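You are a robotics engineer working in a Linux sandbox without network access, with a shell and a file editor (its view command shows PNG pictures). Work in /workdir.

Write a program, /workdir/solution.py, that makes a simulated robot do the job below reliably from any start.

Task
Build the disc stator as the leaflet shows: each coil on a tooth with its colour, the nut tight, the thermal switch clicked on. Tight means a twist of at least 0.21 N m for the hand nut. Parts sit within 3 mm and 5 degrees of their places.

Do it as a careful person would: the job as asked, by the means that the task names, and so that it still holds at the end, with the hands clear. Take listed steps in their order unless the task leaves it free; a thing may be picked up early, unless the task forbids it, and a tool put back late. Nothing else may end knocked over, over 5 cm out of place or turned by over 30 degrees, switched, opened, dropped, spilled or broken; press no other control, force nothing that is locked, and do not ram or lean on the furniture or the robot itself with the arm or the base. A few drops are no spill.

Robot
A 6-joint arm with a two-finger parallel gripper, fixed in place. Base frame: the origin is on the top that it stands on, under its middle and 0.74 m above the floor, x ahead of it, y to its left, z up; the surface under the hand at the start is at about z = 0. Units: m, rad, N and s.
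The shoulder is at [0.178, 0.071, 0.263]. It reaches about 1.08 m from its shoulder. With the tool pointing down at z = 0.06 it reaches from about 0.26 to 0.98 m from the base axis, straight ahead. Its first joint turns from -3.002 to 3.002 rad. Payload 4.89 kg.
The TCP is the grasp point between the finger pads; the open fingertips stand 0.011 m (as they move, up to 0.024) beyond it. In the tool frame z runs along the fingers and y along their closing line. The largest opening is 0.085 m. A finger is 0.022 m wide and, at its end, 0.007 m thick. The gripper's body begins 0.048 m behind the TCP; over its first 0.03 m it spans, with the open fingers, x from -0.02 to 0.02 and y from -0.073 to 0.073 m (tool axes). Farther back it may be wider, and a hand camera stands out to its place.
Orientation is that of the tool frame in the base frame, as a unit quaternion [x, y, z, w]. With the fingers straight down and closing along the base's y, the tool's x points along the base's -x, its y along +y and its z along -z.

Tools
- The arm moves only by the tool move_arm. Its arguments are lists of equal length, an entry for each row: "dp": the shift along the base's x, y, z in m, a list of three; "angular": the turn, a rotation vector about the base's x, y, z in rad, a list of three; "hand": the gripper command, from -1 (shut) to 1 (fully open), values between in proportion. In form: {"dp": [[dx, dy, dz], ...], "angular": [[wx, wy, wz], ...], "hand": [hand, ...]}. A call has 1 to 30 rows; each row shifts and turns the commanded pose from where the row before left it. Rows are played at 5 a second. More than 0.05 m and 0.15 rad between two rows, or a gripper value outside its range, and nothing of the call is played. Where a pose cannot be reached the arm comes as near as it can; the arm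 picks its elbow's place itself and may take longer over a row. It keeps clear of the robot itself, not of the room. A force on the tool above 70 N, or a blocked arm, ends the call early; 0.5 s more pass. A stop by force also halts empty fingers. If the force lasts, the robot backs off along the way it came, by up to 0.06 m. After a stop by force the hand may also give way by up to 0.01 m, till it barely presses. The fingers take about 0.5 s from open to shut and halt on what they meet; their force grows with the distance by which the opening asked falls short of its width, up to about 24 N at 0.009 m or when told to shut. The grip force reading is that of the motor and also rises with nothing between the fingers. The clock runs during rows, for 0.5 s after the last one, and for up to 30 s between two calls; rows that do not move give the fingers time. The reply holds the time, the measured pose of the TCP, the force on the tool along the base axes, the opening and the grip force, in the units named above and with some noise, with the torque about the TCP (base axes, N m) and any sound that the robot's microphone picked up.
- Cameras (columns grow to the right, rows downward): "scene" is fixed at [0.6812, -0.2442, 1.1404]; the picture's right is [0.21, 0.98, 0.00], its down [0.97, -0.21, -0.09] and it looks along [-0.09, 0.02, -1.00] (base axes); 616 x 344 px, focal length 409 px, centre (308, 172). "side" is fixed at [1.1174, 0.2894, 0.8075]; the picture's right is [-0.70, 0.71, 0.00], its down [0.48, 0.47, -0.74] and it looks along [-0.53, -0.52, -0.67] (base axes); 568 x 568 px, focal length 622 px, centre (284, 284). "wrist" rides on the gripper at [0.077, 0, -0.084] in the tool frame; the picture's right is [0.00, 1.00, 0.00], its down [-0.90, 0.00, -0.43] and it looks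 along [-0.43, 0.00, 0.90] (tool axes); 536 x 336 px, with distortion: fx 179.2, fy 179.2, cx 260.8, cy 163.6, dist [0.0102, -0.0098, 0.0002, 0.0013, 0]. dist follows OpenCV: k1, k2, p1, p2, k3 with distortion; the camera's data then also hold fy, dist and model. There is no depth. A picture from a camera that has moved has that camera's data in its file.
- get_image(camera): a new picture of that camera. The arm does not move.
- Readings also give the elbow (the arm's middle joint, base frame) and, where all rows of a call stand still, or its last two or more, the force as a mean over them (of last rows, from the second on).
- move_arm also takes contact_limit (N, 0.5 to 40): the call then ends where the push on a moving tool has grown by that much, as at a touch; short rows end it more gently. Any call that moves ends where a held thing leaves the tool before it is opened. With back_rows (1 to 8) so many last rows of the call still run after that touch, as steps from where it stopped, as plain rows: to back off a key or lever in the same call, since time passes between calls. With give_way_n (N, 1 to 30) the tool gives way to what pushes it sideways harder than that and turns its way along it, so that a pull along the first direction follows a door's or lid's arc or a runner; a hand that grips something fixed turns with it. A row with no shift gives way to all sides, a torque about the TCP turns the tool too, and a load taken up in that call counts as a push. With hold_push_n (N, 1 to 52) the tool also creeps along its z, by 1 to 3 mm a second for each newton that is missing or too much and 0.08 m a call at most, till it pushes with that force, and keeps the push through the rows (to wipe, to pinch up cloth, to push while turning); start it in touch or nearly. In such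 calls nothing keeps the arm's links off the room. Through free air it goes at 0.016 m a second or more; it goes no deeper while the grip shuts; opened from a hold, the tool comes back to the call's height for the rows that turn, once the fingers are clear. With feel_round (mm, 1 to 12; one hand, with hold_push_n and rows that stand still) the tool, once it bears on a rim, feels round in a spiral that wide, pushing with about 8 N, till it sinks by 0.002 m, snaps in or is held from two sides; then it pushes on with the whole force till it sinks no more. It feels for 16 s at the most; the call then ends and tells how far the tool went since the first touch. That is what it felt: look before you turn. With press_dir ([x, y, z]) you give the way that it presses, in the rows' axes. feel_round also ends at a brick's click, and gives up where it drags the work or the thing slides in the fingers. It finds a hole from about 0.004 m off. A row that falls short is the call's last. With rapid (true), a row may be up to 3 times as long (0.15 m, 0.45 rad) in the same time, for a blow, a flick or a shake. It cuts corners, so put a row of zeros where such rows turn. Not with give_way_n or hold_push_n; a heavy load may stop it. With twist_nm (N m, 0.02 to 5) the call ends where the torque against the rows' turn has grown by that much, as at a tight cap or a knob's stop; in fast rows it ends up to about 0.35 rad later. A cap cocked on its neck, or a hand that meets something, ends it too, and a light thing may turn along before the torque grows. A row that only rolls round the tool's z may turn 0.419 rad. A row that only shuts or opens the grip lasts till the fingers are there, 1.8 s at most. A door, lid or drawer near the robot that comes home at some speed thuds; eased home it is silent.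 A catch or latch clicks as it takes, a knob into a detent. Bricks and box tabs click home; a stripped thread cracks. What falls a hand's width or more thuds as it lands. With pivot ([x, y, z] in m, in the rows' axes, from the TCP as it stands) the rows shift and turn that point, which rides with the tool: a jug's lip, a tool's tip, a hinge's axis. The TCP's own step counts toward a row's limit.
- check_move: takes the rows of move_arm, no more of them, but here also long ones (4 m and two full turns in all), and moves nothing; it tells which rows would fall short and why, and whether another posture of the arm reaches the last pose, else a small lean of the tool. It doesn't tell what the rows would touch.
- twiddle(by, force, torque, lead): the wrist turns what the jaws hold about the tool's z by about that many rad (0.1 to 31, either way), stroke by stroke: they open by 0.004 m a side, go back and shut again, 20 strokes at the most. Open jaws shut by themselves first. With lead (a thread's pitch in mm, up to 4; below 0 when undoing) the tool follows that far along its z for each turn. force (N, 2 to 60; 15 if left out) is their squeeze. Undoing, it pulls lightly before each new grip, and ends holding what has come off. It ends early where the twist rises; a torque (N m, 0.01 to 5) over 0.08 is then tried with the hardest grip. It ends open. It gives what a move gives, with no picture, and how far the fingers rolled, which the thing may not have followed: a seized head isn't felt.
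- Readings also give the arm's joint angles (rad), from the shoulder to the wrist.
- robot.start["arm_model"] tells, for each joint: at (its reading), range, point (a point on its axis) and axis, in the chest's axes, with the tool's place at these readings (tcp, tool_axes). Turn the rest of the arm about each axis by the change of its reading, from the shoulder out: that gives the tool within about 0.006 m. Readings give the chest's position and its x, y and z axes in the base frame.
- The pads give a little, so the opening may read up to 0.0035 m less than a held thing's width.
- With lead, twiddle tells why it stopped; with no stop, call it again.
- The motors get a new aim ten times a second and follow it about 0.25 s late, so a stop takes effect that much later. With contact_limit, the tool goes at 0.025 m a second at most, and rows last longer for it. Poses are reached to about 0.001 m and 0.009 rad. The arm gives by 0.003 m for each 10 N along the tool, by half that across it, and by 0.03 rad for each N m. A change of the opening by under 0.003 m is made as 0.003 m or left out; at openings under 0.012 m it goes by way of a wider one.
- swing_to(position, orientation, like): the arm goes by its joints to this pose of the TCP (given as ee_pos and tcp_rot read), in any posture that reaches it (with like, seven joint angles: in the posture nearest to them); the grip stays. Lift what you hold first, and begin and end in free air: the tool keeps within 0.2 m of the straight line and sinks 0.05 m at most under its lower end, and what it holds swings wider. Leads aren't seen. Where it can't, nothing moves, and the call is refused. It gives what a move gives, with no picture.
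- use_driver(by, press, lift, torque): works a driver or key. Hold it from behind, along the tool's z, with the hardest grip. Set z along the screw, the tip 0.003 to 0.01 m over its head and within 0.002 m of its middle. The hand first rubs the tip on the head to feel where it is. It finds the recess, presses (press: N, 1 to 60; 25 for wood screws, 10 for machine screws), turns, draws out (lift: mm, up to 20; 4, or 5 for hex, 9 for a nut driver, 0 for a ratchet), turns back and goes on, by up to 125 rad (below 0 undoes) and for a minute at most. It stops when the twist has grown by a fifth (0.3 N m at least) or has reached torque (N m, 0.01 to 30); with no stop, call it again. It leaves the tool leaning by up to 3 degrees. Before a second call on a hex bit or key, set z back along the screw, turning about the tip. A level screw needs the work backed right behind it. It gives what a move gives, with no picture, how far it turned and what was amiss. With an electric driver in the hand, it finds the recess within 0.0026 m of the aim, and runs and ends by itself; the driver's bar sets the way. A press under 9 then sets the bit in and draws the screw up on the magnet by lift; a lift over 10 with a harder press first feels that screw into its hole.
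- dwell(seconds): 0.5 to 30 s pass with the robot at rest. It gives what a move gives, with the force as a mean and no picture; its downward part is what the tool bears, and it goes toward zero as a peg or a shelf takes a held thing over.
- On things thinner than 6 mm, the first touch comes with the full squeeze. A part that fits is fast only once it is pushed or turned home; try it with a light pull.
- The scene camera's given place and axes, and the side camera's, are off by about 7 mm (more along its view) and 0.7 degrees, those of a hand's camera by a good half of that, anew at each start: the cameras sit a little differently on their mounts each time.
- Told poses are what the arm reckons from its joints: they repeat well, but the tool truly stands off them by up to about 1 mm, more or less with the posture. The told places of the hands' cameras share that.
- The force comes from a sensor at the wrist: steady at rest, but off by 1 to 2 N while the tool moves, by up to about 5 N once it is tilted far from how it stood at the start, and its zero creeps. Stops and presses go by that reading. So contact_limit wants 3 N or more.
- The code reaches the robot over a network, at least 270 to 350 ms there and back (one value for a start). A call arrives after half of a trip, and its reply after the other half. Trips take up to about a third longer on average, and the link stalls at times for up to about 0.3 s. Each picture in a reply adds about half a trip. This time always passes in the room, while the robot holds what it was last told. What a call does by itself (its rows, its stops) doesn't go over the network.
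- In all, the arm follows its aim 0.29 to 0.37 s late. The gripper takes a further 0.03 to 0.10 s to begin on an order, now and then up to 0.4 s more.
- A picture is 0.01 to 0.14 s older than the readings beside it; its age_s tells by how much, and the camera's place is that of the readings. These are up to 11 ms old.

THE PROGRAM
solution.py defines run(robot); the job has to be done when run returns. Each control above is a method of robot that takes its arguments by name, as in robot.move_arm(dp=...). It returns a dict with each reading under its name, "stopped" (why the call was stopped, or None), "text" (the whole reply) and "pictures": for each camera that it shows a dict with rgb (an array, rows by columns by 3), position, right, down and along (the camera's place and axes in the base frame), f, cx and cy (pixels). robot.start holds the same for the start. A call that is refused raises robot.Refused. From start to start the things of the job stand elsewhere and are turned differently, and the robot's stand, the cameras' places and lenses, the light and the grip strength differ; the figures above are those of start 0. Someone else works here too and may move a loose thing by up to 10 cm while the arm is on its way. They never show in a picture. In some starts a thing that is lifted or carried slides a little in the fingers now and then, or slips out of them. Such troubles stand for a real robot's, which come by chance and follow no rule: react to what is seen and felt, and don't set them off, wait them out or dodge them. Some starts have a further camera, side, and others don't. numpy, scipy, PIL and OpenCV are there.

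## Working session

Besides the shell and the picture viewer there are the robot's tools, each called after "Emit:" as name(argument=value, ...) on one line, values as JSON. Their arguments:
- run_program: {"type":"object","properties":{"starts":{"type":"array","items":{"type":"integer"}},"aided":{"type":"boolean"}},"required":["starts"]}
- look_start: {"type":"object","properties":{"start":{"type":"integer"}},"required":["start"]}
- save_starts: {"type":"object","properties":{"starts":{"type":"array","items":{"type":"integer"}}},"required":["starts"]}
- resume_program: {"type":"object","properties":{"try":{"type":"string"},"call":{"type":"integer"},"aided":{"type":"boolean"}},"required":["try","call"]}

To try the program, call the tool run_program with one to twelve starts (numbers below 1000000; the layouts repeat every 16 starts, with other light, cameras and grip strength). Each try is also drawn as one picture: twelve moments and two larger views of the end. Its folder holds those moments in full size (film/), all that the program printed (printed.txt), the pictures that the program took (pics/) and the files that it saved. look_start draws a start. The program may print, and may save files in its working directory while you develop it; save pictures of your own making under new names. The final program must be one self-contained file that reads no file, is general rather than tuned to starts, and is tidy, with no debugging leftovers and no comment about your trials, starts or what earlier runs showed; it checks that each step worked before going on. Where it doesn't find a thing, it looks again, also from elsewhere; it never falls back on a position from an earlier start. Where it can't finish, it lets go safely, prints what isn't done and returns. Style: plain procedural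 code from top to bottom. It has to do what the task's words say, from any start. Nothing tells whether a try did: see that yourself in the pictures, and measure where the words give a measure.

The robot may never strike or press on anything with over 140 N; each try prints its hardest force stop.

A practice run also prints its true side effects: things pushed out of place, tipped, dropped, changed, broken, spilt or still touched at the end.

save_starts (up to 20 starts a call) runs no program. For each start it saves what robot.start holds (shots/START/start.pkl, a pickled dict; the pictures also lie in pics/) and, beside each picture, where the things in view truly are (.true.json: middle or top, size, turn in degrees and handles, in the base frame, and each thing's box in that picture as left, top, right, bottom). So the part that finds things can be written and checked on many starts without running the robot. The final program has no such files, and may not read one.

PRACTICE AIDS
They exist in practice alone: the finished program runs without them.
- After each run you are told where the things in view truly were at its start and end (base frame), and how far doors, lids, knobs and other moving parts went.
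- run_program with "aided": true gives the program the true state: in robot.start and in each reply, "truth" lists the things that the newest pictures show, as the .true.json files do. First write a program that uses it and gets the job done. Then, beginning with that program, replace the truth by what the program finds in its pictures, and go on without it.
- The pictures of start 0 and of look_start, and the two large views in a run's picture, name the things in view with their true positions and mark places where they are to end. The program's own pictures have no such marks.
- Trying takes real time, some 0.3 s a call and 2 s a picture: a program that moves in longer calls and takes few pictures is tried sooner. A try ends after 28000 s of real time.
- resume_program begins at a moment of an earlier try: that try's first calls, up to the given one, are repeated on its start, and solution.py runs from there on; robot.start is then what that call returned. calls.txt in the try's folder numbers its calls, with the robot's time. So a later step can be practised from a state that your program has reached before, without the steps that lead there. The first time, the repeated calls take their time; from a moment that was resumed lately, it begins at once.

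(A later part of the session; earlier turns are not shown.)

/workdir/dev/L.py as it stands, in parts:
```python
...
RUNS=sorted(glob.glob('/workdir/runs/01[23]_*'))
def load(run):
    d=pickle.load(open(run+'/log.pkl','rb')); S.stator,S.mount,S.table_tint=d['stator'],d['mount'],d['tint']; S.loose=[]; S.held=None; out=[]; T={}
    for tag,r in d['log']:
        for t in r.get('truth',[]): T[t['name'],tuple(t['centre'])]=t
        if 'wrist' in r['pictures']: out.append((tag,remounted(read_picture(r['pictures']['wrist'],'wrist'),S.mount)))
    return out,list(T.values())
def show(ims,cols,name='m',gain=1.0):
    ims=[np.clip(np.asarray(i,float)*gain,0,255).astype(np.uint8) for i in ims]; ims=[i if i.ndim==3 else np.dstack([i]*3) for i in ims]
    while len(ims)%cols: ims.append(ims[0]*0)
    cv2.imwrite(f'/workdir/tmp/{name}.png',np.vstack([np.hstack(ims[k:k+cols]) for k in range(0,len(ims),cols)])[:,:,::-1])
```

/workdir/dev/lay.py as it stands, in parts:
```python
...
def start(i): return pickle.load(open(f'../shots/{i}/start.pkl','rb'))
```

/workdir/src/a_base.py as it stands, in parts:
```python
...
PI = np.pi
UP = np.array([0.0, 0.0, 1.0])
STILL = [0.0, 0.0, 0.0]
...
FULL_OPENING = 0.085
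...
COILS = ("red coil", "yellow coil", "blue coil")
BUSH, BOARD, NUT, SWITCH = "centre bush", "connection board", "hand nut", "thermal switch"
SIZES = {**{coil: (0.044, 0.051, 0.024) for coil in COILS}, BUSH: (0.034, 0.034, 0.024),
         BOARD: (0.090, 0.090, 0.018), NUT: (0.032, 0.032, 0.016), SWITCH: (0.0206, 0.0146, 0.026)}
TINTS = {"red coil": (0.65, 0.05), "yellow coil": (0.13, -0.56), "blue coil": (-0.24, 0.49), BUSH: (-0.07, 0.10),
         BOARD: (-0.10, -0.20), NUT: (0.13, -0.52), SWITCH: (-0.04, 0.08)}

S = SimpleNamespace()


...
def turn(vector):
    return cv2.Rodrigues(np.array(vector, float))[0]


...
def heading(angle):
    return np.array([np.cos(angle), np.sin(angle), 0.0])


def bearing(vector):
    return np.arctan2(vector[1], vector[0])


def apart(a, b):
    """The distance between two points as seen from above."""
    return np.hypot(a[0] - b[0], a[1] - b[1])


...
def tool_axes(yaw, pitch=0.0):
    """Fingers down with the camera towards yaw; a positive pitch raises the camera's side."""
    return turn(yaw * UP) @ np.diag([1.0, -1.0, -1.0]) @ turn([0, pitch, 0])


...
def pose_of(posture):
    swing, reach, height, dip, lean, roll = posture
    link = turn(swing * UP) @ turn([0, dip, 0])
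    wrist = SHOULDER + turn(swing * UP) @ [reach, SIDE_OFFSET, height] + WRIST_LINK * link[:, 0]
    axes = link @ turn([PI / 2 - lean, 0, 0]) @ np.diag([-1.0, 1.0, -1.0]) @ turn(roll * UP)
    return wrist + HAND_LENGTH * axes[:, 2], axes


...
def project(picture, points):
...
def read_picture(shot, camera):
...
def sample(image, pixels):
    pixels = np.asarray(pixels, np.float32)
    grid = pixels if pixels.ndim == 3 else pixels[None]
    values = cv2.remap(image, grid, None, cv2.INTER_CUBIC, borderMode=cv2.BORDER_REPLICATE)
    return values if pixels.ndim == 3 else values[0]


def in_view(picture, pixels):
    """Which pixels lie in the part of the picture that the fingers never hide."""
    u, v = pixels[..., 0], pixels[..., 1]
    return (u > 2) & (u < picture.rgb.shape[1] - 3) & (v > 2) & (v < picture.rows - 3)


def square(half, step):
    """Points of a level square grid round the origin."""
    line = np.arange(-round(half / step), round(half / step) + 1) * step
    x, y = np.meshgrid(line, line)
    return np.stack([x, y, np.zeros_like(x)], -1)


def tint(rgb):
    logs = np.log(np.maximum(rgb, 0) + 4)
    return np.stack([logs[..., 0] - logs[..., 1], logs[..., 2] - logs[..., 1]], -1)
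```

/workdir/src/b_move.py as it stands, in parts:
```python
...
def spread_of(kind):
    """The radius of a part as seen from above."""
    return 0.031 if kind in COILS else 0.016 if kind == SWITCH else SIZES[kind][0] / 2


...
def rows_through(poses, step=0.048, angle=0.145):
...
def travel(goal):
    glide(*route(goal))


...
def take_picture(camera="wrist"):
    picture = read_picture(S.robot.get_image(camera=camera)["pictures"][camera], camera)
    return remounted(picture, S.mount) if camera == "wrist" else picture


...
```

View /workdir/tmp/m.png

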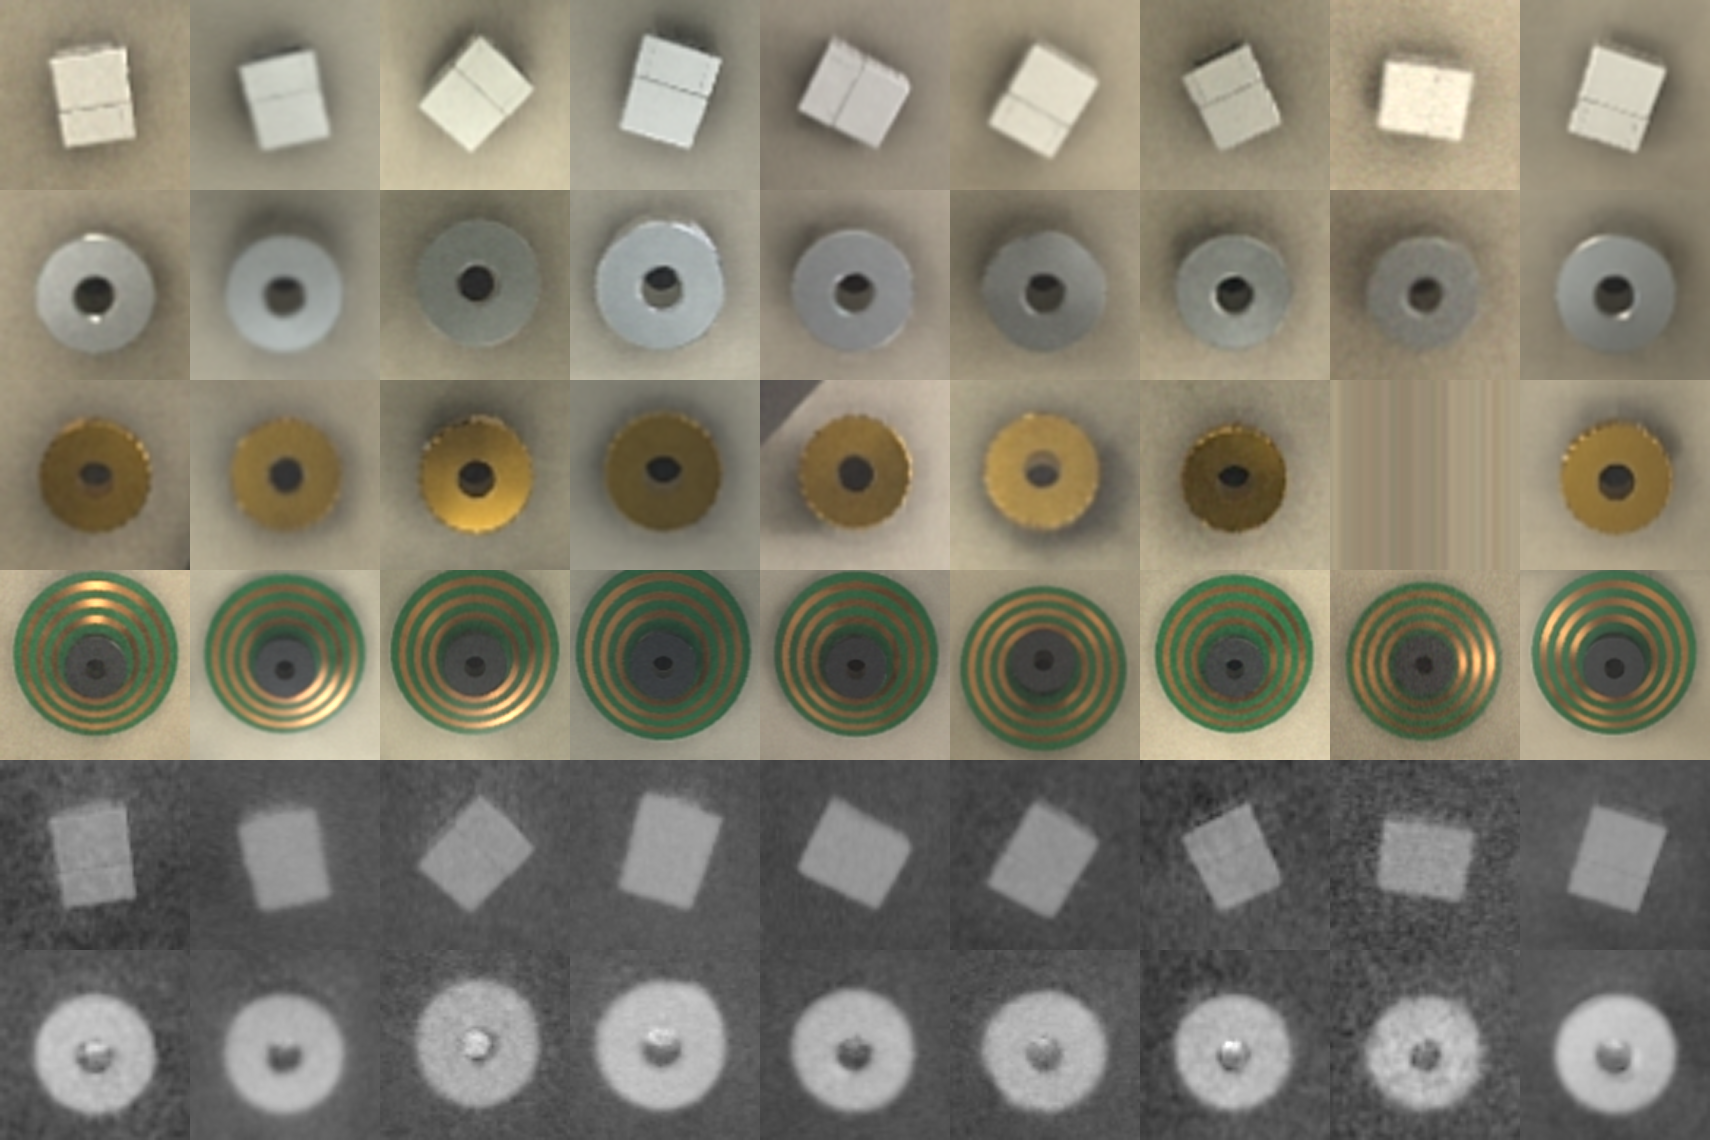

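```bash
cd /workdir/src; cat > d_parts.py <<'EOF'


# ---------------------------------------------------------------- seeing the parts

def edges(points, normals, contrast):
    """Rows of point, normal and the colour weights that fall by about one across the edge, along the normal."""
    return np.hstack([points, normals, np.tile(contrast, (len(points), 1))])


def circle(radius, height, contrast, count=32):
    normals = np.array([heading(angle) for angle in np.arange(count) * 2 * PI / count])
    return edges(radius * normals + height * UP, normals, contrast)


def polygon(corners, offset, contrast):
    """The sides of a counter-clockwise polygon round the origin, moved outwards by an offset."""
    sides = []
    for a, b in zip(corners, np.roll(corners, -1, axis=0)):
        normal = np.cross(b - a, UP) / np.linalg.norm(b - a)
        sides.append(edges(np.linspace(a, b, 12)[1:-1] + offset * normal, np.tile(normal, (10, 1)), contrast))
    return np.vstack(sides)


def outline(kind, axes):
    """The edges of a part's upper face, about its middle, when it lies with these axes."""
    top, contrast = SIZES[kind][2] / 2, np.array(CONTRASTS[kind])
    if kind in COILS:
        hole = np.array([[x, side * (0.0133 + x * np.tan(PI / 9)), top]
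                         for x, side in ((-0.0146, 1), (-0.0146, -1), (0.0146, -1), (0.0146, 1))])
        rows = np.vstack([polygon(hole, 0.0074, contrast), polygon(hole, 0.0, -contrast)])
    elif kind == BOARD:
        rows = np.vstack([circle(radius, 0.003 - top, contrast * (-1) ** (index + 1), 24)
                          for index, radius in enumerate((0.0288, 0.0326, 0.0368, 0.0406, 0.0448))])
    elif kind == SWITCH:
        order = np.roll([0, 1, 2], 2 - np.argmax(np.abs(axes[2])))
        x, y, top = np.array(SIZES[kind])[order] / 2
        axes = axes[:, order] * ([1, 1, 1] if axes[2, order[2]] > 0 else [1, -1, -1])
        rows = polygon(np.array([[-x, y, top], [-x, -y, top], [x, -y, top], [x, y, top]]), 0.0, contrast)
    else:
        rows = np.vstack([circle(SIZES[kind][0] / 2 - 0.0006, top, contrast), circle(0.0052, top, [-1.2, -1.2, 0], 16)])
    return np.hstack([rows[:, :3] @ axes.T, rows[:, 3:6] @ axes.T, rows[:, 6:]])


def is_table(tints):
    return (np.abs(tints[..., 1] - tints[..., 0]) < 0.07) & (np.abs(tints.sum(-1)) < 0.12)


def balanced(picture):
    """The picture with its colours scaled so that the bare table is about (1, 1, 1)."""
    rgb = picture.rgb / np.float32(np.exp([S.table_tint[0], 0, S.table_tint[1]]))
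    tints = tint(cv2.GaussianBlur(rgb, (0, 0), 1.2))
    green = rgb[:picture.rows, :, 1]
    table = green[is_table(tints[:picture.rows]) & (green > np.median(green) / 2)]
    level = np.median(table) if table.size > 2000 else np.percentile(green, 85)
    return SimpleNamespace(**{**vars(picture), "rgb": rgb / np.float32(level), "tints": tints})


def table_share(picture, points):
    """The share of some points at which the picture shows bare table."""
    pixels = project(picture, points)
    return np.mean(is_table(sample(picture.tints, pixels)) & in_view(picture, pixels))


def search(picture, kind, pose, half, most=1):
    """Likely poses of a part within a square round a pose, at its height and with any turn about the upright."""
    step = max(0.001, 0.9 * np.linalg.norm(pose[0] - picture.position) / picture.focal[0])
    reach = int(spread_of(kind) / step) + 3
    grid = square(half + reach * step, step) + pose[0]
    plan = sample(picture.rgb, project(picture, grid + outline(kind, pose[1])[:, 2].mean() * UP))
    plan = cv2.GaussianBlur(plan, (0, 0), 0.6)
    yaws = np.arange(30) * PI / 15 if kind in COILS else np.arange(12) * PI / 12 if kind == SWITCH else [0.0]
    scores = []
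    for yaw in yaws:
        rows = outline(kind, turn(yaw * UP) @ pose[1])
        template = np.zeros((2 * reach + 1, 2 * reach + 1, 3), np.float32)
        for side in (-1, 1):
            x, y = np.rint(rows[:, :2] / step + 1.1 * side * rows[:, 3:5] + reach).astype(int).T
            np.add.at(template, (y, x), -side * rows[:, 6:] / len(rows))
        scores.append(cv2.matchTemplate(plan, template, cv2.TM_CCORR))
    best, which = np.max(scores, axis=0), np.argmax(scores, axis=0)
    peaks = np.argwhere((best == cv2.dilate(best, np.ones((reach, reach)))) & (best > 0.15))
    peaks = sorted(peaks, key=lambda peak: -best[tuple(peak)])[:most]
    return [(grid[y + reach, x + reach], turn(yaws[which[y, x]] * UP) @ pose[1]) for y, x in peaks]


def refine(picture, kind, pose, freedom, frame=np.eye(3)):
    """Fits a part's outline to the picture's edges; returns the pose and the share of the outline that is there.

    freedom tells how far the part may be shifted along, and turned about, the axes of the frame.
    """
    rows, freedom, offsets = outline(kind, pose[1]), np.array(freedom), np.arange(-16, 17) / 4

    def moved(values):
        return pose[0] + frame @ (values * freedom)[:3], turn(frame @ (values * freedom)[3:])

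    def shown(values, outwards=0.0):
        position, rotation = moved(values)
        return project(picture, position + (rows[:, :3] + outwards * rows[:, 3:6]) @ rotation.T)

    def misses(values):
        return np.append(((shown(values) - found) * normals).sum(1) * strong, 0.3 * values)

    values = np.zeros(6)
    for nearness in (4.0, 2.5, 1.5):
        pixels = shown(values)
        normals = shown(values, 0.0005) - pixels
        normals /= np.linalg.norm(normals, axis=1, keepdims=True) + 1e-9
        profile = sample(picture.rgb, pixels[:, None] + offsets[:, None] * normals[:, None])
        profile = (profile * rows[:, None, 6:]).sum(2)
        fall = profile[:, :-8] - profile[:, 8:]
        peak = (fall * np.exp(-0.5 * (offsets[4:-4] / nearness) ** 2)).argmax(1)
        strength = fall[np.arange(len(rows)), peak]
        weight = np.maximum(fall - 0.6 * strength[:, None], 1e-9) * (np.abs(np.arange(25) - peak[:, None]) <= 5)
        found = pixels + normals * ((weight @ offsets[4:-4]) / weight.sum(1))[:, None]
        strong = strength > 0.2
        values = least_squares(misses, values, loss="soft_l1", f_scale=0.4, max_nfev=12).x
    position, rotation = moved(values)
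    slack = 0.5 + 0.0003 * picture.focal[0] / np.linalg.norm(position - picture.position)
    return (position, rotation @ pose[1]), np.mean(strong & (np.abs(misses(values)[:-6]) < slack))


def has_its_colour(picture, kind, pose):
    """Whether the face inside a part's outline has that part's tint."""
    rows = outline(kind, pose[1])[:32]
    pixels = project(picture, pose[0] + rows[:, :3] - 0.0035 * rows[:, 3:6])
    seen, wanted = np.median(sample(picture.tints, pixels), axis=0), np.array(TINTS[kind])
    return np.linalg.norm(seen - wanted) < 0.04 + 0.55 * np.linalg.norm(wanted)


def resting_poses(kind, place):
    """The ways in which a part can lie on the table at a place."""
    turns = (STILL, [PI / 2, 0, 0], [0, PI / 2, 0]) if kind == SWITCH else (STILL,)
    return [(np.array([*place[:2], np.abs(turn(way)[2]) @ SIZES[kind] / 2]), turn(way)) for way in turns]


def parts_in(picture, kind, place, half):
    """The parts of a kind that the picture shows on the table, within a square round a place; best first."""
    parts = []
    for rest in resting_poses(kind, place):
        for pose in search(picture, kind, rest, half, most=40):
            ring = pose[0] + circle(spread_of(kind) + 0.012, 0.0, STILL)[:, :3]
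            if table_share(picture, ring) > 0.4 and has_its_colour(picture, kind, pose):
                pose, quality = refine(picture, kind, pose, ON_TABLE)
                sharpness = quality / np.sqrt(np.linalg.norm(pose[0] - picture.position))
                if quality > 0.6:
                    parts.append(SimpleNamespace(kind=kind, pose=pose, quality=quality, sharpness=sharpness))
    return sorted(parts, key=lambda part: -part.quality)
EOF
python3 - <<'EOF'
s=open('a_base.py').read()
s=s.replace('''
S = SimpleNamespace()''','''CONTRASTS = {"red coil": (2.2, -1.1, -1.1), "yellow coil": (1.0, 1.0, -2.0), "blue coil": (-1.1, -1.1, 2.2),
             BUSH: (-5.0, 0.0, 5.0), BOARD: (2.5, -2.5, 0.0), NUT: (2.0, 1.0, -3.0), SWITCH: (0.0, 0.5, 1.5)}
ON_TABLE = (0.005, 0.005, 0.0, 0.0, 0.0, 0.2)

S = SimpleNamespace()''')
open('a_base.py','w').write(s)
EOF
cd ../dev; cat > t2.py <<'EOF'
from L import *
from collections import defaultdict
st=defaultdict(list); fp=[]; miss=[]; t0=time.time(); n=0
for run in RUNS[int(sys.argv[1])::2]:
    P,T=load(run)
    for j,(tag,p) in enumerate(P):
        if tag=='cal': continue
        p=balanced(p); d=p.axes@[0,-0.2,1]; c=p.position-d*p.position[2]/d[2]; n+=1
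        for k in SIZES:
            found=parts_in(p,k,c,0.3 if tag=='survey' else 0.1); hit=set()
            for f in found:
                t=min([t for t in T if t['name']==k],key=lambda t:apart(t['centre'],f.pose[0])); e=apart(t['centre'],f.pose[0])
                if e>0.012: fp.append((run[-7:],j,tag,k,f.pose[0],round(f.quality,2))); continue
                if id(t) in hit: continue
                hit.add(id(t)); dy=0
                if k in COILS: dy=(np.degrees(bearing(f.pose[1][:,0]))-t['yaw']+180)%360-180
                if k==SWITCH: dy=(np.degrees(bearing(f.pose[1][:,0]))-t['yaw']+90)%180-90 if abs(f.pose[0][2]-0.0073)<1e-3 else 99
                st[tag,k].append((e*1000,abs(dy),f.quality))
            for t in T:
                if t['name']==k and id(t) not in hit and np.abs(np.array(t['centre'])-c)[:2].max()<(0.28 if tag=='survey' else 0.08):
                    u=project(p,np.array(t['centre']))
                    if 30<u[0]<506 and 30<u[1]<160: miss.append((run[-7:],j,tag,k,u.round()))
print((time.time()-t0)/n)
for k in sorted(st): a=np.array(st[k]); print(k,len(a),'med',np.median(a,0),'max',a.max(0)[:2],'minq',a[:,2].min().round(2))
print('FP',len(fp),*fp[:15],sep='\n'); print('miss',len(miss),*miss[:15],sep='\n')
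EOF
OMP_NUM_THREADS=1 python3 t2.py 0 > ../tmp/o0 & OMP_NUM_THREADS=1 python3 t2.py 1 > ../tmp/o1; wait; cat ../tmp/o0 ../tmp/o1
```

```text
2.2877507779135633
('close', 'blue coil') 13 med [0.762 0.273 1.   ] max [1.46  1.293] minq 0.88
('close', 'centre bush') 6 med [0.474 0.    0.896] max [0.758 0.   ] minq 0.69
('close', 'connection board') 4 med [0.633 0.    1.   ] max [1.147 0.   ] minq 1.0
('close', 'hand nut') 5 med [0.697 0.    0.938] max [1.197 0.   ] minq 0.75
('close', 'red coil') 8 med [0.811 0.32  0.994] max [1.308 0.511] minq 0.71
('close', 'thermal switch') 7 med [0.588 0.824 1.   ] max [ 7.232 99.   ] minq 0.75
('close', 'yellow coil') 8 med [0.651 0.406 0.994] max [1.285 0.904] minq 0.99
('survey', 'blue coil') 32 med [0.959 0.615 1.   ] max [3.712 1.606] minq 0.69
('survey', 'centre bush') 9 med [1.307 0.    0.979] max [3.05 0.  ] minq 0.85
('survey', 'connection board') 7 med [1.285 0.    0.733] max [2.318 0.   ] minq 0.62
('survey', 'hand nut') 14 med [1.659 0.    0.875] max [2.955 0.   ] minq 0.73
('survey', 'red coil') 33 med [1.676 0.372 0.975] max [3.164 1.631] minq 0.81
('survey', 'thermal switch') 11 med [0.998 0.641 1.   ] max [ 6.223 99.   ] minq 0.75
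('survey', 'yellow coil') 28 med [1.075 0.569 0.938] max [3.308 1.97 ] minq 0.78
FP
9
('start19', 12, 'survey', 'thermal switch', array([ 0.723, -0.281,  0.013]), np.float64(0.75))
('start19', 14, 'close', 'thermal switch', array([ 0.72 , -0.281,  0.013]), np.float64(0.68))
('start26', 8, 'survey', 'thermal switch', array([ 0.729, -0.065,  0.013]), np.float64(0.75))
('start30', 8, 'survey', 'thermal switch', array([ 0.897, -0.176,  0.013]), np.float64(0.75))
('start30', 10, 'survey', 'thermal switch', array([ 0.213, -0.17 ,  0.013]), np.float64(0.68))
('start30', 10, 'survey', 'thermal switch', array([ 0.228, -0.183,  0.013]), np.float64(0.62))
('start30', 10, 'survey', 'thermal switch', array([ 0.21 , -0.166,  0.007]), np.float64(0.62))
('start30', 12, 'survey', 'hand nut', array([ 1.012, -0.268,  0.008]), np.float64(0.67))
('start30', 12, 'survey', 'thermal switch', array([ 0.9  , -0.183,  0.013]), np.float64(0.75))
miss
6
('_start4', 10, 'survey', 'connection board', array([263., 158.]))
('start19', 11, 'survey', 'connection board', array([365., 145.]))
('start22', 10, 'survey', 'connection board', array([236., 157.]))
('start26', 18, 'close', 'connection board', array([264., 126.]))
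('start26', 19, 'close', 'hand nut', array([263., 128.]))
('start30', 11, 'survey', 'connection board', array([363., 146.]))
2.332045368119782
('close', 'blue coil') 6 med [0.624 0.36  0.938] max [1.457 0.777] minq 0.85
('close', 'centre bush') 5 med [0.695 0.    0.917] max [1.938 0.   ] minq 0.85
('close', 'connection board') 5 med [0.691 0.    1.   ] max [1.106 0.   ] minq 0.99
('close', 'hand nut') 3 med [0.953 0.    1.   ] max [2.172 0.   ] minq 0.71
('close', 'red coil') 8 med [0.802 0.343 0.856] max [  2.577 111.142] minq 0.64
('close', 'thermal switch') 5 med [0.896 0.574 1.   ] max [1.831 1.446] minq 1.0
('close', 'yellow coil') 10 med [0.56  0.341 0.975] max [  4.229 110.294] minq 0.7
('survey', 'blue coil') 27 med [1.302 0.42  0.95 ] max [4.491 4.335] minq 0.62
('survey', 'centre bush') 7 med [0.947 0.    1.   ] max [2.268 0.   ] minq 0.73
('survey', 'connection board') 2 med [1.036 0.    0.775] max [1.588 0.   ] minq 0.77
('survey', 'hand nut') 7 med [1.28  0.    0.958] max [2.491 0.   ] minq 0.71
('survey', 'red coil') 20 med [1.259 0.304 0.875] max [3.007 1.412] minq 0.69
('survey', 'thermal switch') 8 med [1.302 0.517 1.   ] max [1.64  1.471] minq 0.85
('survey', 'yellow coil') 31 med [1.302 0.567 0.925] max [5.298 1.992] minq 0.61
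FP
2
('start17', 17, 'close', 'thermal switch', array([ 0.824, -0.251,  0.013]), np.float64(0.7))
('start21', 13, 'survey', 'thermal switch', array([ 0.849, -0.39 ,  0.013]), np.float64(0.75))
miss
5
('start17', 8, 'survey', 'connection board', array([348., 130.]))
('start17', 10, 'survey', 'connection board', array([386., 145.]))
('start23', 8, 'survey', 'hand nut', array([431.,  91.]))
('start23', 9, 'survey', 'connection board', array([141.,  86.]))
('start29', 9, 'survey', 'connection board', array([130.,  71.]))
```

```bash
cd /workdir/dev; cat > t3.py <<'EOF'
from L import *
ims=[]
def dbg(run,j,k,idx=None):
    P,T=load([r for r in RUNS if r.endswith(run)][0]); p=balanced(P[j][1])
    ts=[t for t in T if t['name']==k]; t=min(ts,key=lambda t:np.linalg.norm(project(p,np.array(t['centre']))-[261,127])); X=np.array(t['centre'])
    out=[]
    for rest in resting_poses(k,X):
        for pose in search(p,k,rest,0.012,1):
            ring=pose[0]+circle(spread_of(k)+0.012,0,STILL)[:,:3]; rows=outline(k,pose[1])[:32]
            seen=np.median(sample(p.tints,project(p,pose[0]+rows[:,:3]-0.0035*rows[:,3:6])),axis=0)
            q=refine(p,k,pose,ON_TABLE); out.append((round(table_share(p,ring),2),seen,round(q[1],2),round(apart(q[0][0],X)*1000,1)))
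    print(run,j,k,out)
    u=project(p,X); ims.append(cv2.resize(cv2.getRectSubPix(p.rgb,(80,80),(float(u[0]),float(u[1]))),(240,240),interpolation=cv2.INTER_CUBIC)*150)
for a in [('start4',10,BOARD),('start19',11,BOARD),('start22',10,BOARD),('start26',18,BOARD),('start26',19,NUT),('start17',8,BOARD),('start23',8,NUT),('start29',9,BOARD),('start19',12,SWITCH),('start19',14,SWITCH),('start30',8,SWITCH),('start30',12,SWITCH)]: dbg(*a)
show(ims,6)
EOF
python3 t3.py
```

```text
start4 10 connection board []
start19 11 connection board []
start22 10 connection board []
start26 18 connection board [(np.float64(1.0), array([-0.26 , -0.239], dtype=float32), np.float64(1.0), np.float64(0.4))]
start26 19 hand nut [(np.float64(1.0), array([ 0.135, -0.423], dtype=float32), np.float64(0.56), np.float64(0.5))]
start17 8 connection board []
start23 8 hand nut [(np.float64(0.88), array([ 0.112, -0.195], dtype=float32), np.float64(0.42), np.float64(10.7))]
start29 9 connection board []
start19 12 thermal switch [(np.float64(0.88), array([-0.039,  0.073], dtype=float32), np.float64(0.52), np.float64(10.8)), (np.float64(0.97), array([-0.037,  0.073], dtype=float32), np.float64(1.0), np.float64(1.4)), (np.float64(0.94), array([-0.038,  0.075], dtype=float32), np.float64(0.52), np.float64(5.2))]
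start19 14 thermal switch [(np.float64(0.44), array([-0.04 ,  0.071], dtype=float32), np.float64(0.68), np.float64(13.1)), (np.float64(0.47), array([-0.04 ,  0.073], dtype=float32), np.float64(1.0), np.float64(0.6)), (np.float64(0.44), array([-0.04,  0.07], dtype=float32), np.float64(0.75), np.float64(5.8))]
start30 8 thermal switch [(np.float64(1.0), array([-0.04 ,  0.066], dtype=float32), np.float64(0.75), np.float64(14.0)), (np.float64(1.0), array([-0.038,  0.064], dtype=float32), np.float64(0.98), np.float64(1.9)), (np.float64(1.0), array([-0.04 ,  0.066], dtype=float32), np.float64(0.5), np.float64(4.5))]
start30 12 thermal switch [(np.float64(1.0), array([-0.043,  0.069], dtype=float32), np.float64(0.75), np.float64(12.5)), (np.float64(1.0), array([-0.043,  0.069], dtype=float32), np.float64(1.0), np.float64(1.5)), (np.float64(1.0), array([-0.043,  0.069], dtype=float32), np.float64(0.48), np.float64(5.1))]
```

View /workdir/tmp/m.png

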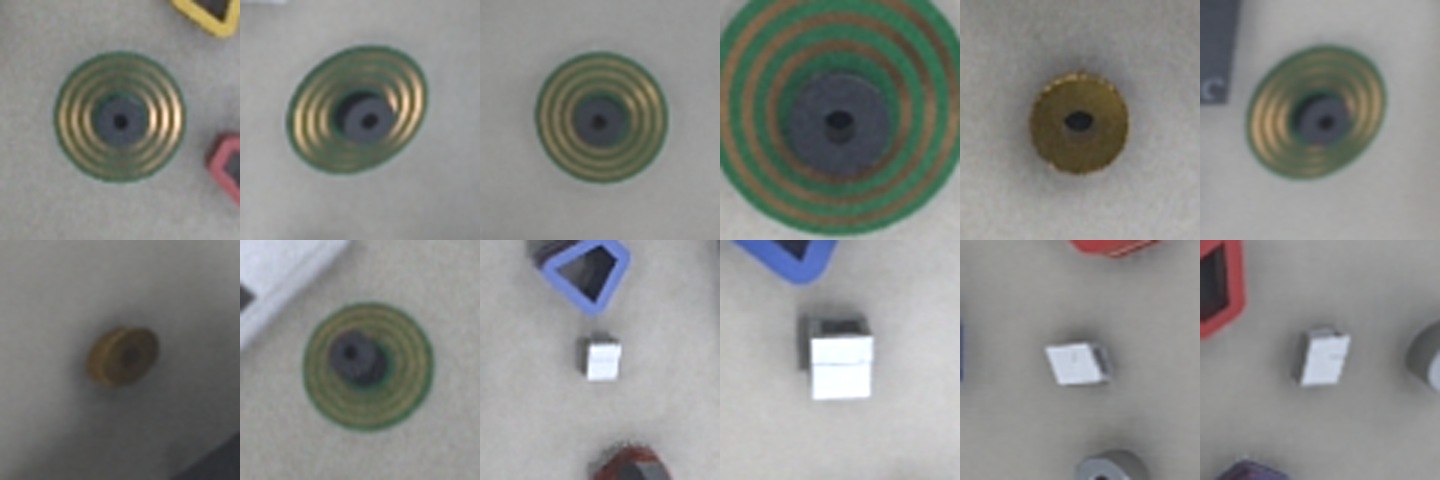

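```bash
cd /workdir/src; python3 - <<'EOF'
s=open('d_parts.py').read()
s=s.replace('''        rows = np.vstack([circle(radius, 0.003 - top, contrast * (-1) ** (index + 1), 24)
                          for index, radius in enumerate((0.0288, 0.0326, 0.0368, 0.0406, 0.0448))])''','''        rings = [circle(radius, 0.003 - top, contrast * side, 12)
                 for radius, side in ((0.0288, -1), (0.0326, 1), (0.0368, -1), (0.0406, 1))]
        rows = np.vstack([circle(0.0448, 0.003 - top, -contrast - 0.25, 64)] + rings)''')
s=s.replace("if quality > 0.6:","if quality > (0.85 if kind == SWITCH else 0.72 if kind in COILS else 0.6):")
s=s.replace("0.0035 * rows","0.003 * rows")
open('d_parts.py','w').write(s)
s=open('a_base.py').read()
s=s.replace("BOARD: (-0.10, -0.20)","BOARD: (-0.25, -0.27)").replace("NUT: (2.0, 1.0, -3.0)","NUT: (3.0, 1.5, -4.5)").replace("NUT: (0.13, -0.52)","NUT: (0.13, -0.48)")
open('a_base.py','w').write(s)
EOF
cd ../dev; sed -i 's/                st\[tag,k\].append/                if abs(dy)>8: print("YAW",run[-7:],j,k,project(p,f.pose[0]).round(),f.quality)\n                st[tag,k].append/' t2.py; OMP_NUM_THREADS=1 python3 t2.py 0 > ../tmp/o0 & OMP_NUM_THREADS=1 python3 t2.py 1 > ../tmp/o1; wait; cat ../tmp/o0 ../tmp/o1 | grep -v coil\'\)
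```

```text
2.0037805108881708
('close', 'centre bush') 6 med [0.474 0.    0.896] max [0.758 0.   ] minq 0.69
('close', 'connection board') 5 med [0.628 0.    1.   ] max [1.188 0.   ] minq 1.0
('close', 'hand nut') 5 med [0.697 0.    0.938] max [1.197 0.   ] minq 0.75
('close', 'thermal switch') 6 med [0.563 0.77  1.   ] max [1.078 1.416] minq 1.0
('survey', 'centre bush') 9 med [1.307 0.    0.979] max [3.05 0.  ] minq 0.85
('survey', 'connection board') 10 med [1.383 0.    0.768] max [2.451 0.   ] minq 0.7
('survey', 'hand nut') 14 med [1.659 0.    0.875] max [2.955 0.   ] minq 0.73
('survey', 'thermal switch') 10 med [0.985 0.449 1.   ] max [1.947 1.081] minq 0.95
FP
1
('start30', 12, 'survey', 'hand nut', array([ 1.012, -0.268,  0.008]), np.float64(0.69))
miss
3
('start19', 11, 'survey', 'connection board', array([365., 145.]))
('start22', 20, 'close', 'thermal switch', array([258., 124.]))
('start26', 19, 'close', 'hand nut', array([263., 128.]))
YAW start23 14 red coil [237. 176.] 0.725
2.0191769272673366
('close', 'centre bush') 5 med [0.695 0.    0.917] max [1.938 0.   ] minq 0.85
('close', 'connection board') 5 med [0.697 0.    1.   ] max [1.143 0.   ] minq 1.0
('close', 'hand nut') 3 med [0.953 0.    1.   ] max [2.172 0.   ] minq 0.71
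('close', 'thermal switch') 5 med [0.896 0.574 1.   ] max [1.831 1.446] minq 1.0
('survey', 'centre bush') 7 med [0.947 0.    1.   ] max [2.268 0.   ] minq 0.73
('survey', 'connection board') 5 med [1.523 0.    0.67 ] max [1.741 0.   ] minq 0.63
('survey', 'hand nut') 7 med [1.28  0.    0.958] max [2.491 0.   ] minq 0.71
('survey', 'thermal switch') 7 med [1.139 0.548 1.   ] max [1.64  1.471] minq 1.0
FP
0
miss
6
('start17', 8, 'survey', 'connection board', array([348., 130.]))
('start17', 10, 'survey', 'connection board', array([386., 145.]))
('start17', 12, 'survey', 'yellow coil', array([384., 148.]))
('start17', 13, 'survey', 'thermal switch', array([204.,  84.]))
('start23', 8, 'survey', 'hand nut', array([431.,  91.]))
('start29', 9, 'survey', 'connection board', array([130.,  71.]))
```

```bash
cd /workdir/dev; sed -i '$d' t3.py; sed -i '$d' t3.py; cat >> t3.py <<'EOF'
for a in [('start19',11,BOARD),('start17',8,BOARD),('start22',20,SWITCH),('start17',13,SWITCH),('start26',19,NUT),('start17',12,'yellow coil')]: dbg(*a)
P,T=load([r for r in RUNS if r.endswith('start26')][0]); p=balanced(P[19][1]); t=[t for t in T if t['name']==NUT][0]
pose,q=refine(p,NUT,(np.array(t['centre']),np.eye(3)),ON_TABLE)
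u=project(p,pose[0]); im=cv2.resize(cv2.getRectSubPix(p.rgb,(48,48),(float(u[0]),float(u[1]))),(240,240),interpolation=cv2.INTER_CUBIC)*250
for v in project(p,pose[0]+outline(NUT,pose[1])[:,:3]): cv2.circle(im,tuple(int(x) for x in (v-u+24)*5),1,(0,255,0),-1)
ims.append(im); show(ims,7)
EOF
python3 t3.py | sed 's/np.float64//g'
```

```text
start19 11 connection board [((1.0), array([-0.099, -0.156], dtype=float32), (0.63), (2.7))]
start17 8 connection board [((1.0), array([-0.064, -0.148], dtype=float32), (0.46), (1.3))]
start22 20 thermal switch [((1.0), array([-0.044,  0.066], dtype=float32), (0.75), (7.2)), ((1.0), array([-0.042,  0.068], dtype=float32), (0.62), (1.5)), ((1.0), array([-0.043,  0.068], dtype=float32), (0.75), (1.3))]
start17 13 thermal switch [((1.0), array([-0.044,  0.065], dtype=float32), (0.6), (5.5)), ((1.0), array([-0.044,  0.065], dtype=float32), (0.85), (1.5)), ((1.0), array([-0.044,  0.063], dtype=float32), (0.5), (2.5))]
start26 19 hand nut [((1.0), array([ 0.135, -0.423], dtype=float32), (0.56), (0.5))]
start17 12 yellow coil [((0.91), array([ 0.127, -0.643], dtype=float32), (0.96), (0.8))]
```

View /workdir/tmp/m.png

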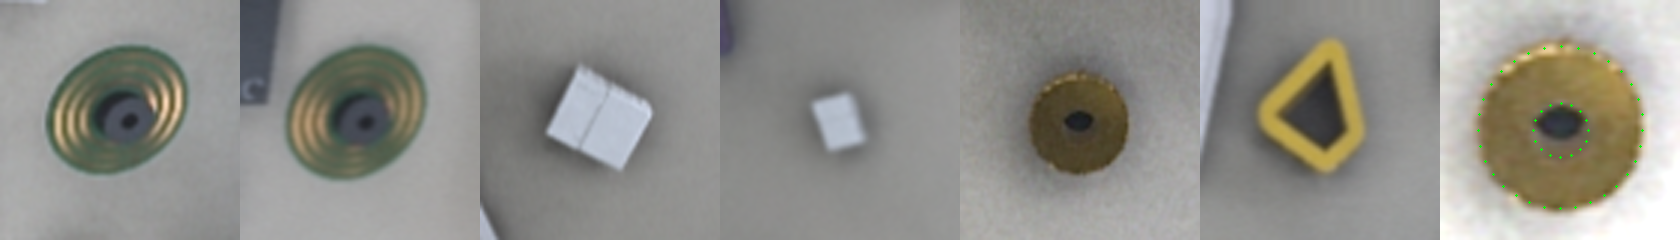

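```bash
cd /workdir/src; python3 - <<'EOF'
s=open('d_parts.py').read()
s=s.replace('''def outline(kind, axes):
    """The edges of a part's upper face, about its middle, when it lies with these axes."""''','''def outline(kind, axes, sight):
    """The edges of a part's upper face, about its middle, when it lies with these axes and is seen along sight."""''')
s=s.replace('''[x, y, top]]), 0.0, contrast)
''','''[x, y, top]]), 0.0, contrast)
        facing = rows[:, 3:6] @ axes.T @ sight < -0.1 * np.linalg.norm(sight)
        rows = np.vstack([rows, rows[facing] * [1, 1, -1, 1, 1, 1, 0.5, 0.5, 0.5]])
''')
s=s.replace('''circle(0.0052, top, [-1.2, -1.2, 0], 16)])''','''circle(0.0052, top, hole, 16)])''')
s=s.replace('''        rows = np.vstack([circle(SIZES[kind][0] / 2 - 0.0006''','''        hole = -contrast / 2 - 0.5 if kind == NUT else [-0.8, -0.8, -0.8]
        rows = np.vstack([circle(SIZES[kind][0] / 2 - 0.0005''')
s=s.replace('''    step = max(0.001, 0.9 * np.linalg.norm(pose[0] - picture.position) / picture.focal[0])
    reach = int(spread_of(kind) / step) + 3
''','''    sight = pose[0] - picture.position
    step = max(0.001, 0.9 * np.linalg.norm(sight) / picture.focal[0])
    reach = int((spread_of(kind) + 0.01) / step) + 3
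    level = np.median(outline(kind, pose[1], sight)[:, 2])
''')
s=s.replace('''project(picture, grid + outline(kind, pose[1])[:, 2].mean() * UP))
    plan = cv2.GaussianBlur(plan, (0, 0), 0.6)
''','''project(picture, grid + level * UP)), (0, 0), 0.6)
''').replace("plan = sample(picture.rgb","plan = cv2.GaussianBlur(sample(picture.rgb")
s=s.replace('''        rows = outline(kind, turn(yaw * UP) @ pose[1])
''','''        rows = outline(kind, turn(yaw * UP) @ pose[1], sight)
        flat = rows[:, :2] + (level - rows[:, 2:3]) * sight[:2] / sight[2]
''')
s=s.replace("np.rint(rows[:, :2] / step + 1.1 * side * rows[:, 3:5] + reach).astype(int).T","np.rint(flat / step + 1.1 * side * rows[:, 3:5]).clip(-reach, reach).astype(int).T + reach")
s=s.replace("np.ones((reach, reach))","np.ones((reach // 2, reach // 2))")
s=s.replace('''    rows, freedom, offsets = outline(kind, pose[1]), np.array(freedom), np.arange(-16, 17) / 4
''','''    rows = outline(kind, pose[1], pose[0] - picture.position)
    freedom, offsets = np.array(freedom), np.arange(-16, 17) / 4
''')
s=s.replace('''    return (position, rotation @ pose[1]), np.mean(strong & (np.abs(misses(values)[:-6]) < slack))''','''    there = strong & (np.abs(misses(values)[:-6]) < slack)
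    return (position, rotation @ pose[1]), there.sum() / (40 if kind == SWITCH else len(rows))''')
s=s.replace("rows = outline(kind, pose[1])[:32]","rows = outline(kind, pose[1], -UP)[:32]")
s=s.replace("(0.85 if kind == SWITCH else 0.72 if kind in COILS else 0.6)","(0.8 if kind == SWITCH else 0.74 if kind in COILS else 0.5)")
open('d_parts.py','w').write(s)
s=open('a_base.py').read()
s=s.replace("BOARD: (-0.25, -0.27)","BOARD: (-0.18, -0.22)")
open('a_base.py','w').write(s)
EOF
cd ../dev; OMP_NUM_THREADS=1 python3 t2.py 0 > ../tmp/o0 & OMP_NUM_THREADS=1 python3 t2.py 1 > ../tmp/o1; wait; cat ../tmp/o0 ../tmp/o1 | grep -E "switch|nut|^\('s?t?a?r?t[0-9]|YAW|_start"|sed 's/np.float64//g'
cd ../src; cat > z_x.py <<'EOF'


import pickle
def run(robot):
    np.set_printoptions(precision=3,suppress=True)
    S.robot, S.now, S.held, S.loose, S.opening = robot, robot.start, None, [], FULL_OPENING
    S.stator=(np.array([0.1307,-0.5343,0]),turn(PI/4*UP)); S.mount=np.zeros(6)
    travel(pose_of([-1.5,0.4,0.2,0,PI/2,0]))
    def ask(*poses):
        sh,tu=rows_through(list(poses),2,2); return robot.check_move(dp=np.array(sh).tolist(),angular=np.array(tu).tolist(),hand=[1]*len(sh))['text'][:330]
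    for reach in (0.25,0.4,0.6):
        print(reach,ask(*[pose_of([-1.5-0.05*k,reach,0.06,0,PI/2,0]) for k in range(24)]))
    c=np.array([-0.201,-0.397,0.028])
    print(ask((c+[0,0,0.15],tool_axes(1.0)),(c,tool_axes(1.0))))
    try:
        r=robot.swing_to(position=(c+[0,0,0.15]).tolist(),orientation=Rotation.from_matrix(tool_axes(1.0)).as_quat().tolist()); print(r['text'])
    except robot.Refused as e: print('refused',e)
    take_picture('scene'); take_picture('side')
EOF
cat a_base.py b_move.py c_stator.py z_x.py > ../solution.py; tail -1 ../runs/013_start29/calls.txt
```

```text
('close', 'hand nut') 6 med [0.564 0.    0.906] max [1.257 0.   ] minq 0.65
('close', 'thermal switch') 7 med [0.495 0.583 1.025] max [0.74  1.487] minq 0.98
('survey', 'hand nut') 14 med [1.656 0.    0.865] max [2.958 0.   ] minq 0.71
('survey', 'thermal switch') 10 med [1.029 0.562 1.   ] max [1.942 1.284] minq 1.0
('_start4', 11, 'survey', 'centre bush', array([ 0.18 , -0.963,  0.012]), (0.56))
('start19', 13, 'survey', 'hand nut', array([ 0.736, -0.044,  0.008]), (0.56))
('start22', 13, 'survey', 'hand nut', array([ 0.934, -0.223,  0.008]), (0.56))
('start26', 13, 'survey', 'hand nut', array([ 0.594, -0.101,  0.008]), (0.56))
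('start26', 13, 'survey', 'hand nut', array([ 0.612, -0.112,  0.008]), (0.56))
('start26', 13, 'survey', 'hand nut', array([ 0.756, -0.128,  0.008]), (0.52))
('start30', 8, 'survey', 'hand nut', array([ 0.83 , -0.033,  0.008]), (0.56))
('start30', 12, 'survey', 'centre bush', array([ 0.864, -0.556,  0.012]), (0.52))
('start30', 12, 'survey', 'hand nut', array([ 1.011, -0.268,  0.008]), (0.56))
('start30', 12, 'survey', 'hand nut', array([ 1.007, -0.281,  0.008]), (0.54))
('start22', 18, 'close', 'connection board', array([259., 124.]))
('start26', 18, 'close', 'connection board', array([264., 126.]))
YAW start17 12 thermal switch [301. 152.] 1.0
('close', 'hand nut') 3 med [0.967 0.    1.   ] max [1.949 0.   ] minq 0.83
('close', 'thermal switch') 5 med [1.065 0.794 1.   ] max [1.646 1.582] minq 1.0
('survey', 'hand nut') 7 med [1.353 0.    0.958] max [2.519 0.   ] minq 0.73
('survey', 'thermal switch') 8 med [1.269 1.14  1.087] max [ 1.854 99.   ] minq 0.92
('start17', 8, 'survey', 'hand nut', array([ 0.773, -0.09 ,  0.008]), (0.58))
('start17', 10, 'survey', 'hand nut', array([ 0.238, -0.331,  0.008]), (0.52))
('start23', 8, 'survey', 'hand nut', array([ 0.415, -0.54 ,  0.008]), (0.65))
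('start23', 8, 'survey', 'hand nut', array([ 0.39 , -0.515,  0.008]), (0.52))
('start29', 12, 'survey', 'hand nut', array([ 0.405, -0.712,  0.008]), (0.54))
('start29', 12, 'survey', 'hand nut', array([ 0.296, -0.651,  0.008]), (0.52))
('start17', 8, 'survey', 'connection board', array([348., 130.]))
('start17', 10, 'survey', 'connection board', array([386., 145.]))
('start17', 12, 'survey', 'yellow coil', array([384., 148.]))
('start23', 8, 'survey', 'hand nut', array([431.,  91.]))
('start29', 9, 'survey', 'connection board', array([130.,  71.]))
87 95.7 s get_image
```

Emit:
resume_program(try="runs/013_start29", call=10)

```text
start 29: the program ran to its end; ended at 24 s after 8 calls; force stops 0; side effects: none; picture: runs/014_start29/film.png
truly, at the start (base frame, m): red coil middle [0.124, -0.308, 0.012], turned 60.0 degrees; yellow coil middle [0.422, -0.719, 0.012], turned -26.0 degrees; blue coil middle [0.389, -0.85, 0.012], turned 157.0 degrees; red coil middle [0.336, -0.553, 0.012], turned 146.0 degrees; yellow coil middle [0.281, -0.648, 0.012], turned 26.0 degrees; blue coil middle [0.297, -0.388, 0.012], turned 155.0 degrees; red coil middle [0.228, -0.89, 0.012], turned -51.0 degrees; yellow coil middle [0.03, -0.422, 0.012], turned -35.0 degrees; blue coil middle [-0.114, -0.332, 0.012], turned 153.0 degrees; centre bush middle [0.263, -0.818, 0.012], turned -115.0 degrees; connection board middle [-0.111, -0.509, 0.009], turned 144.0 degrees; hand nut middle [-0.201, -0.397, 0.008], turned -165.0 degrees; thermal switch middle [0.089, -0.71, 0.008], turned -31.0 degrees
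truly, at the end (base frame, m): red coil middle [0.124, -0.308, 0.012], turned 60.0 degrees; yellow coil middle [0.422, -0.719, 0.012], turned -26.0 degrees; blue coil middle [0.389, -0.85, 0.012], turned 157.0 degrees; red coil middle [0.336, -0.553, 0.012], turned 146.0 degrees; yellow coil middle [0.281, -0.648, 0.012], turned 26.0 degrees; blue coil middle [0.297, -0.388, 0.012], turned 155.0 degrees; red coil middle [0.228, -0.89, 0.012], turned -51.0 degrees; yellow coil middle [0.03, -0.422, 0.012], turned -35.0 degrees; blue coil middle [-0.114, -0.332, 0.012], turned 153.0 degrees; centre bush middle [0.263, -0.818, 0.012], turned -115.0 degrees; connection board middle [-0.111, -0.509, 0.009], turned 144.0 degrees; hand nut middle [-0.201, -0.397, 0.008], turned -165.0 degrees; thermal switch middle [0.089, -0.71, 0.008], turned -31.0 degrees; leaflet middle [-0.118, -0.738, 0.133], turned 136.0 degrees
0.25 would fall short: row 9, 10, 11, 12, 13, 14, 15, 16, 17, 18, 19, 20, 21, 22, 23, 24 (row 9: the arm would meet the robot's body; short by 0.016 m and 0.052 rad; no clear posture reaches the last pose from here; it does with the tool turned by [0.122, -0.227, 0.0] rad about the base axes)
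0.4 would fall short: row 10, 11, 12, 13, 14, 15, 16, 17, 18, 19, 20, 21, 22, 23, 24 (row 10: the arm would meet the robot's body; short by 0.028 m and 0.052 rad; no clear posture reaches the last pose from here)
0.6 would fall short: row 13, 14, 15, 16, 17, 18, 19, 20, 21, 22, 23, 24 (row 13: the arm would meet the robot's body; short by 0.007 m and 0.017 rad; no clear posture reaches the last pose from here; it does with the tool turned by [0.244, -0.07, 0.0] rad about the base axes)
would fall short: row 1, 2 (row 1: the arm would meet the robot's body; short by 0.226 m and 0.314 rad; no clear posture reaches the last pose from here)
refused it found no way there; nothing moved
```

```bash
cd /workdir/dev; python3 - <<'EOF'
from L import *
ims=[]
for i in (13,29,7,23,3,11):
    s=pickle.load(open(f'../shots/{i}/start.pkl','rb')); p=read_picture(s['pictures']['side'],'side'); im=(p.rgb*130/p.rgb.mean()).copy()
    for z in np.arange(0.1,1.21,0.1):
        u=project(p,np.array([-0.09,-0.16,z])); cv2.circle(im,(int(u[0]),int(u[1])),2,(255,0,0) if round(z*10)%5 else (0,255,0),-1)
    ims.append(cv2.resize(im,(500,500)))
show(ims,3)
EOF
```

```text
(no output)
```

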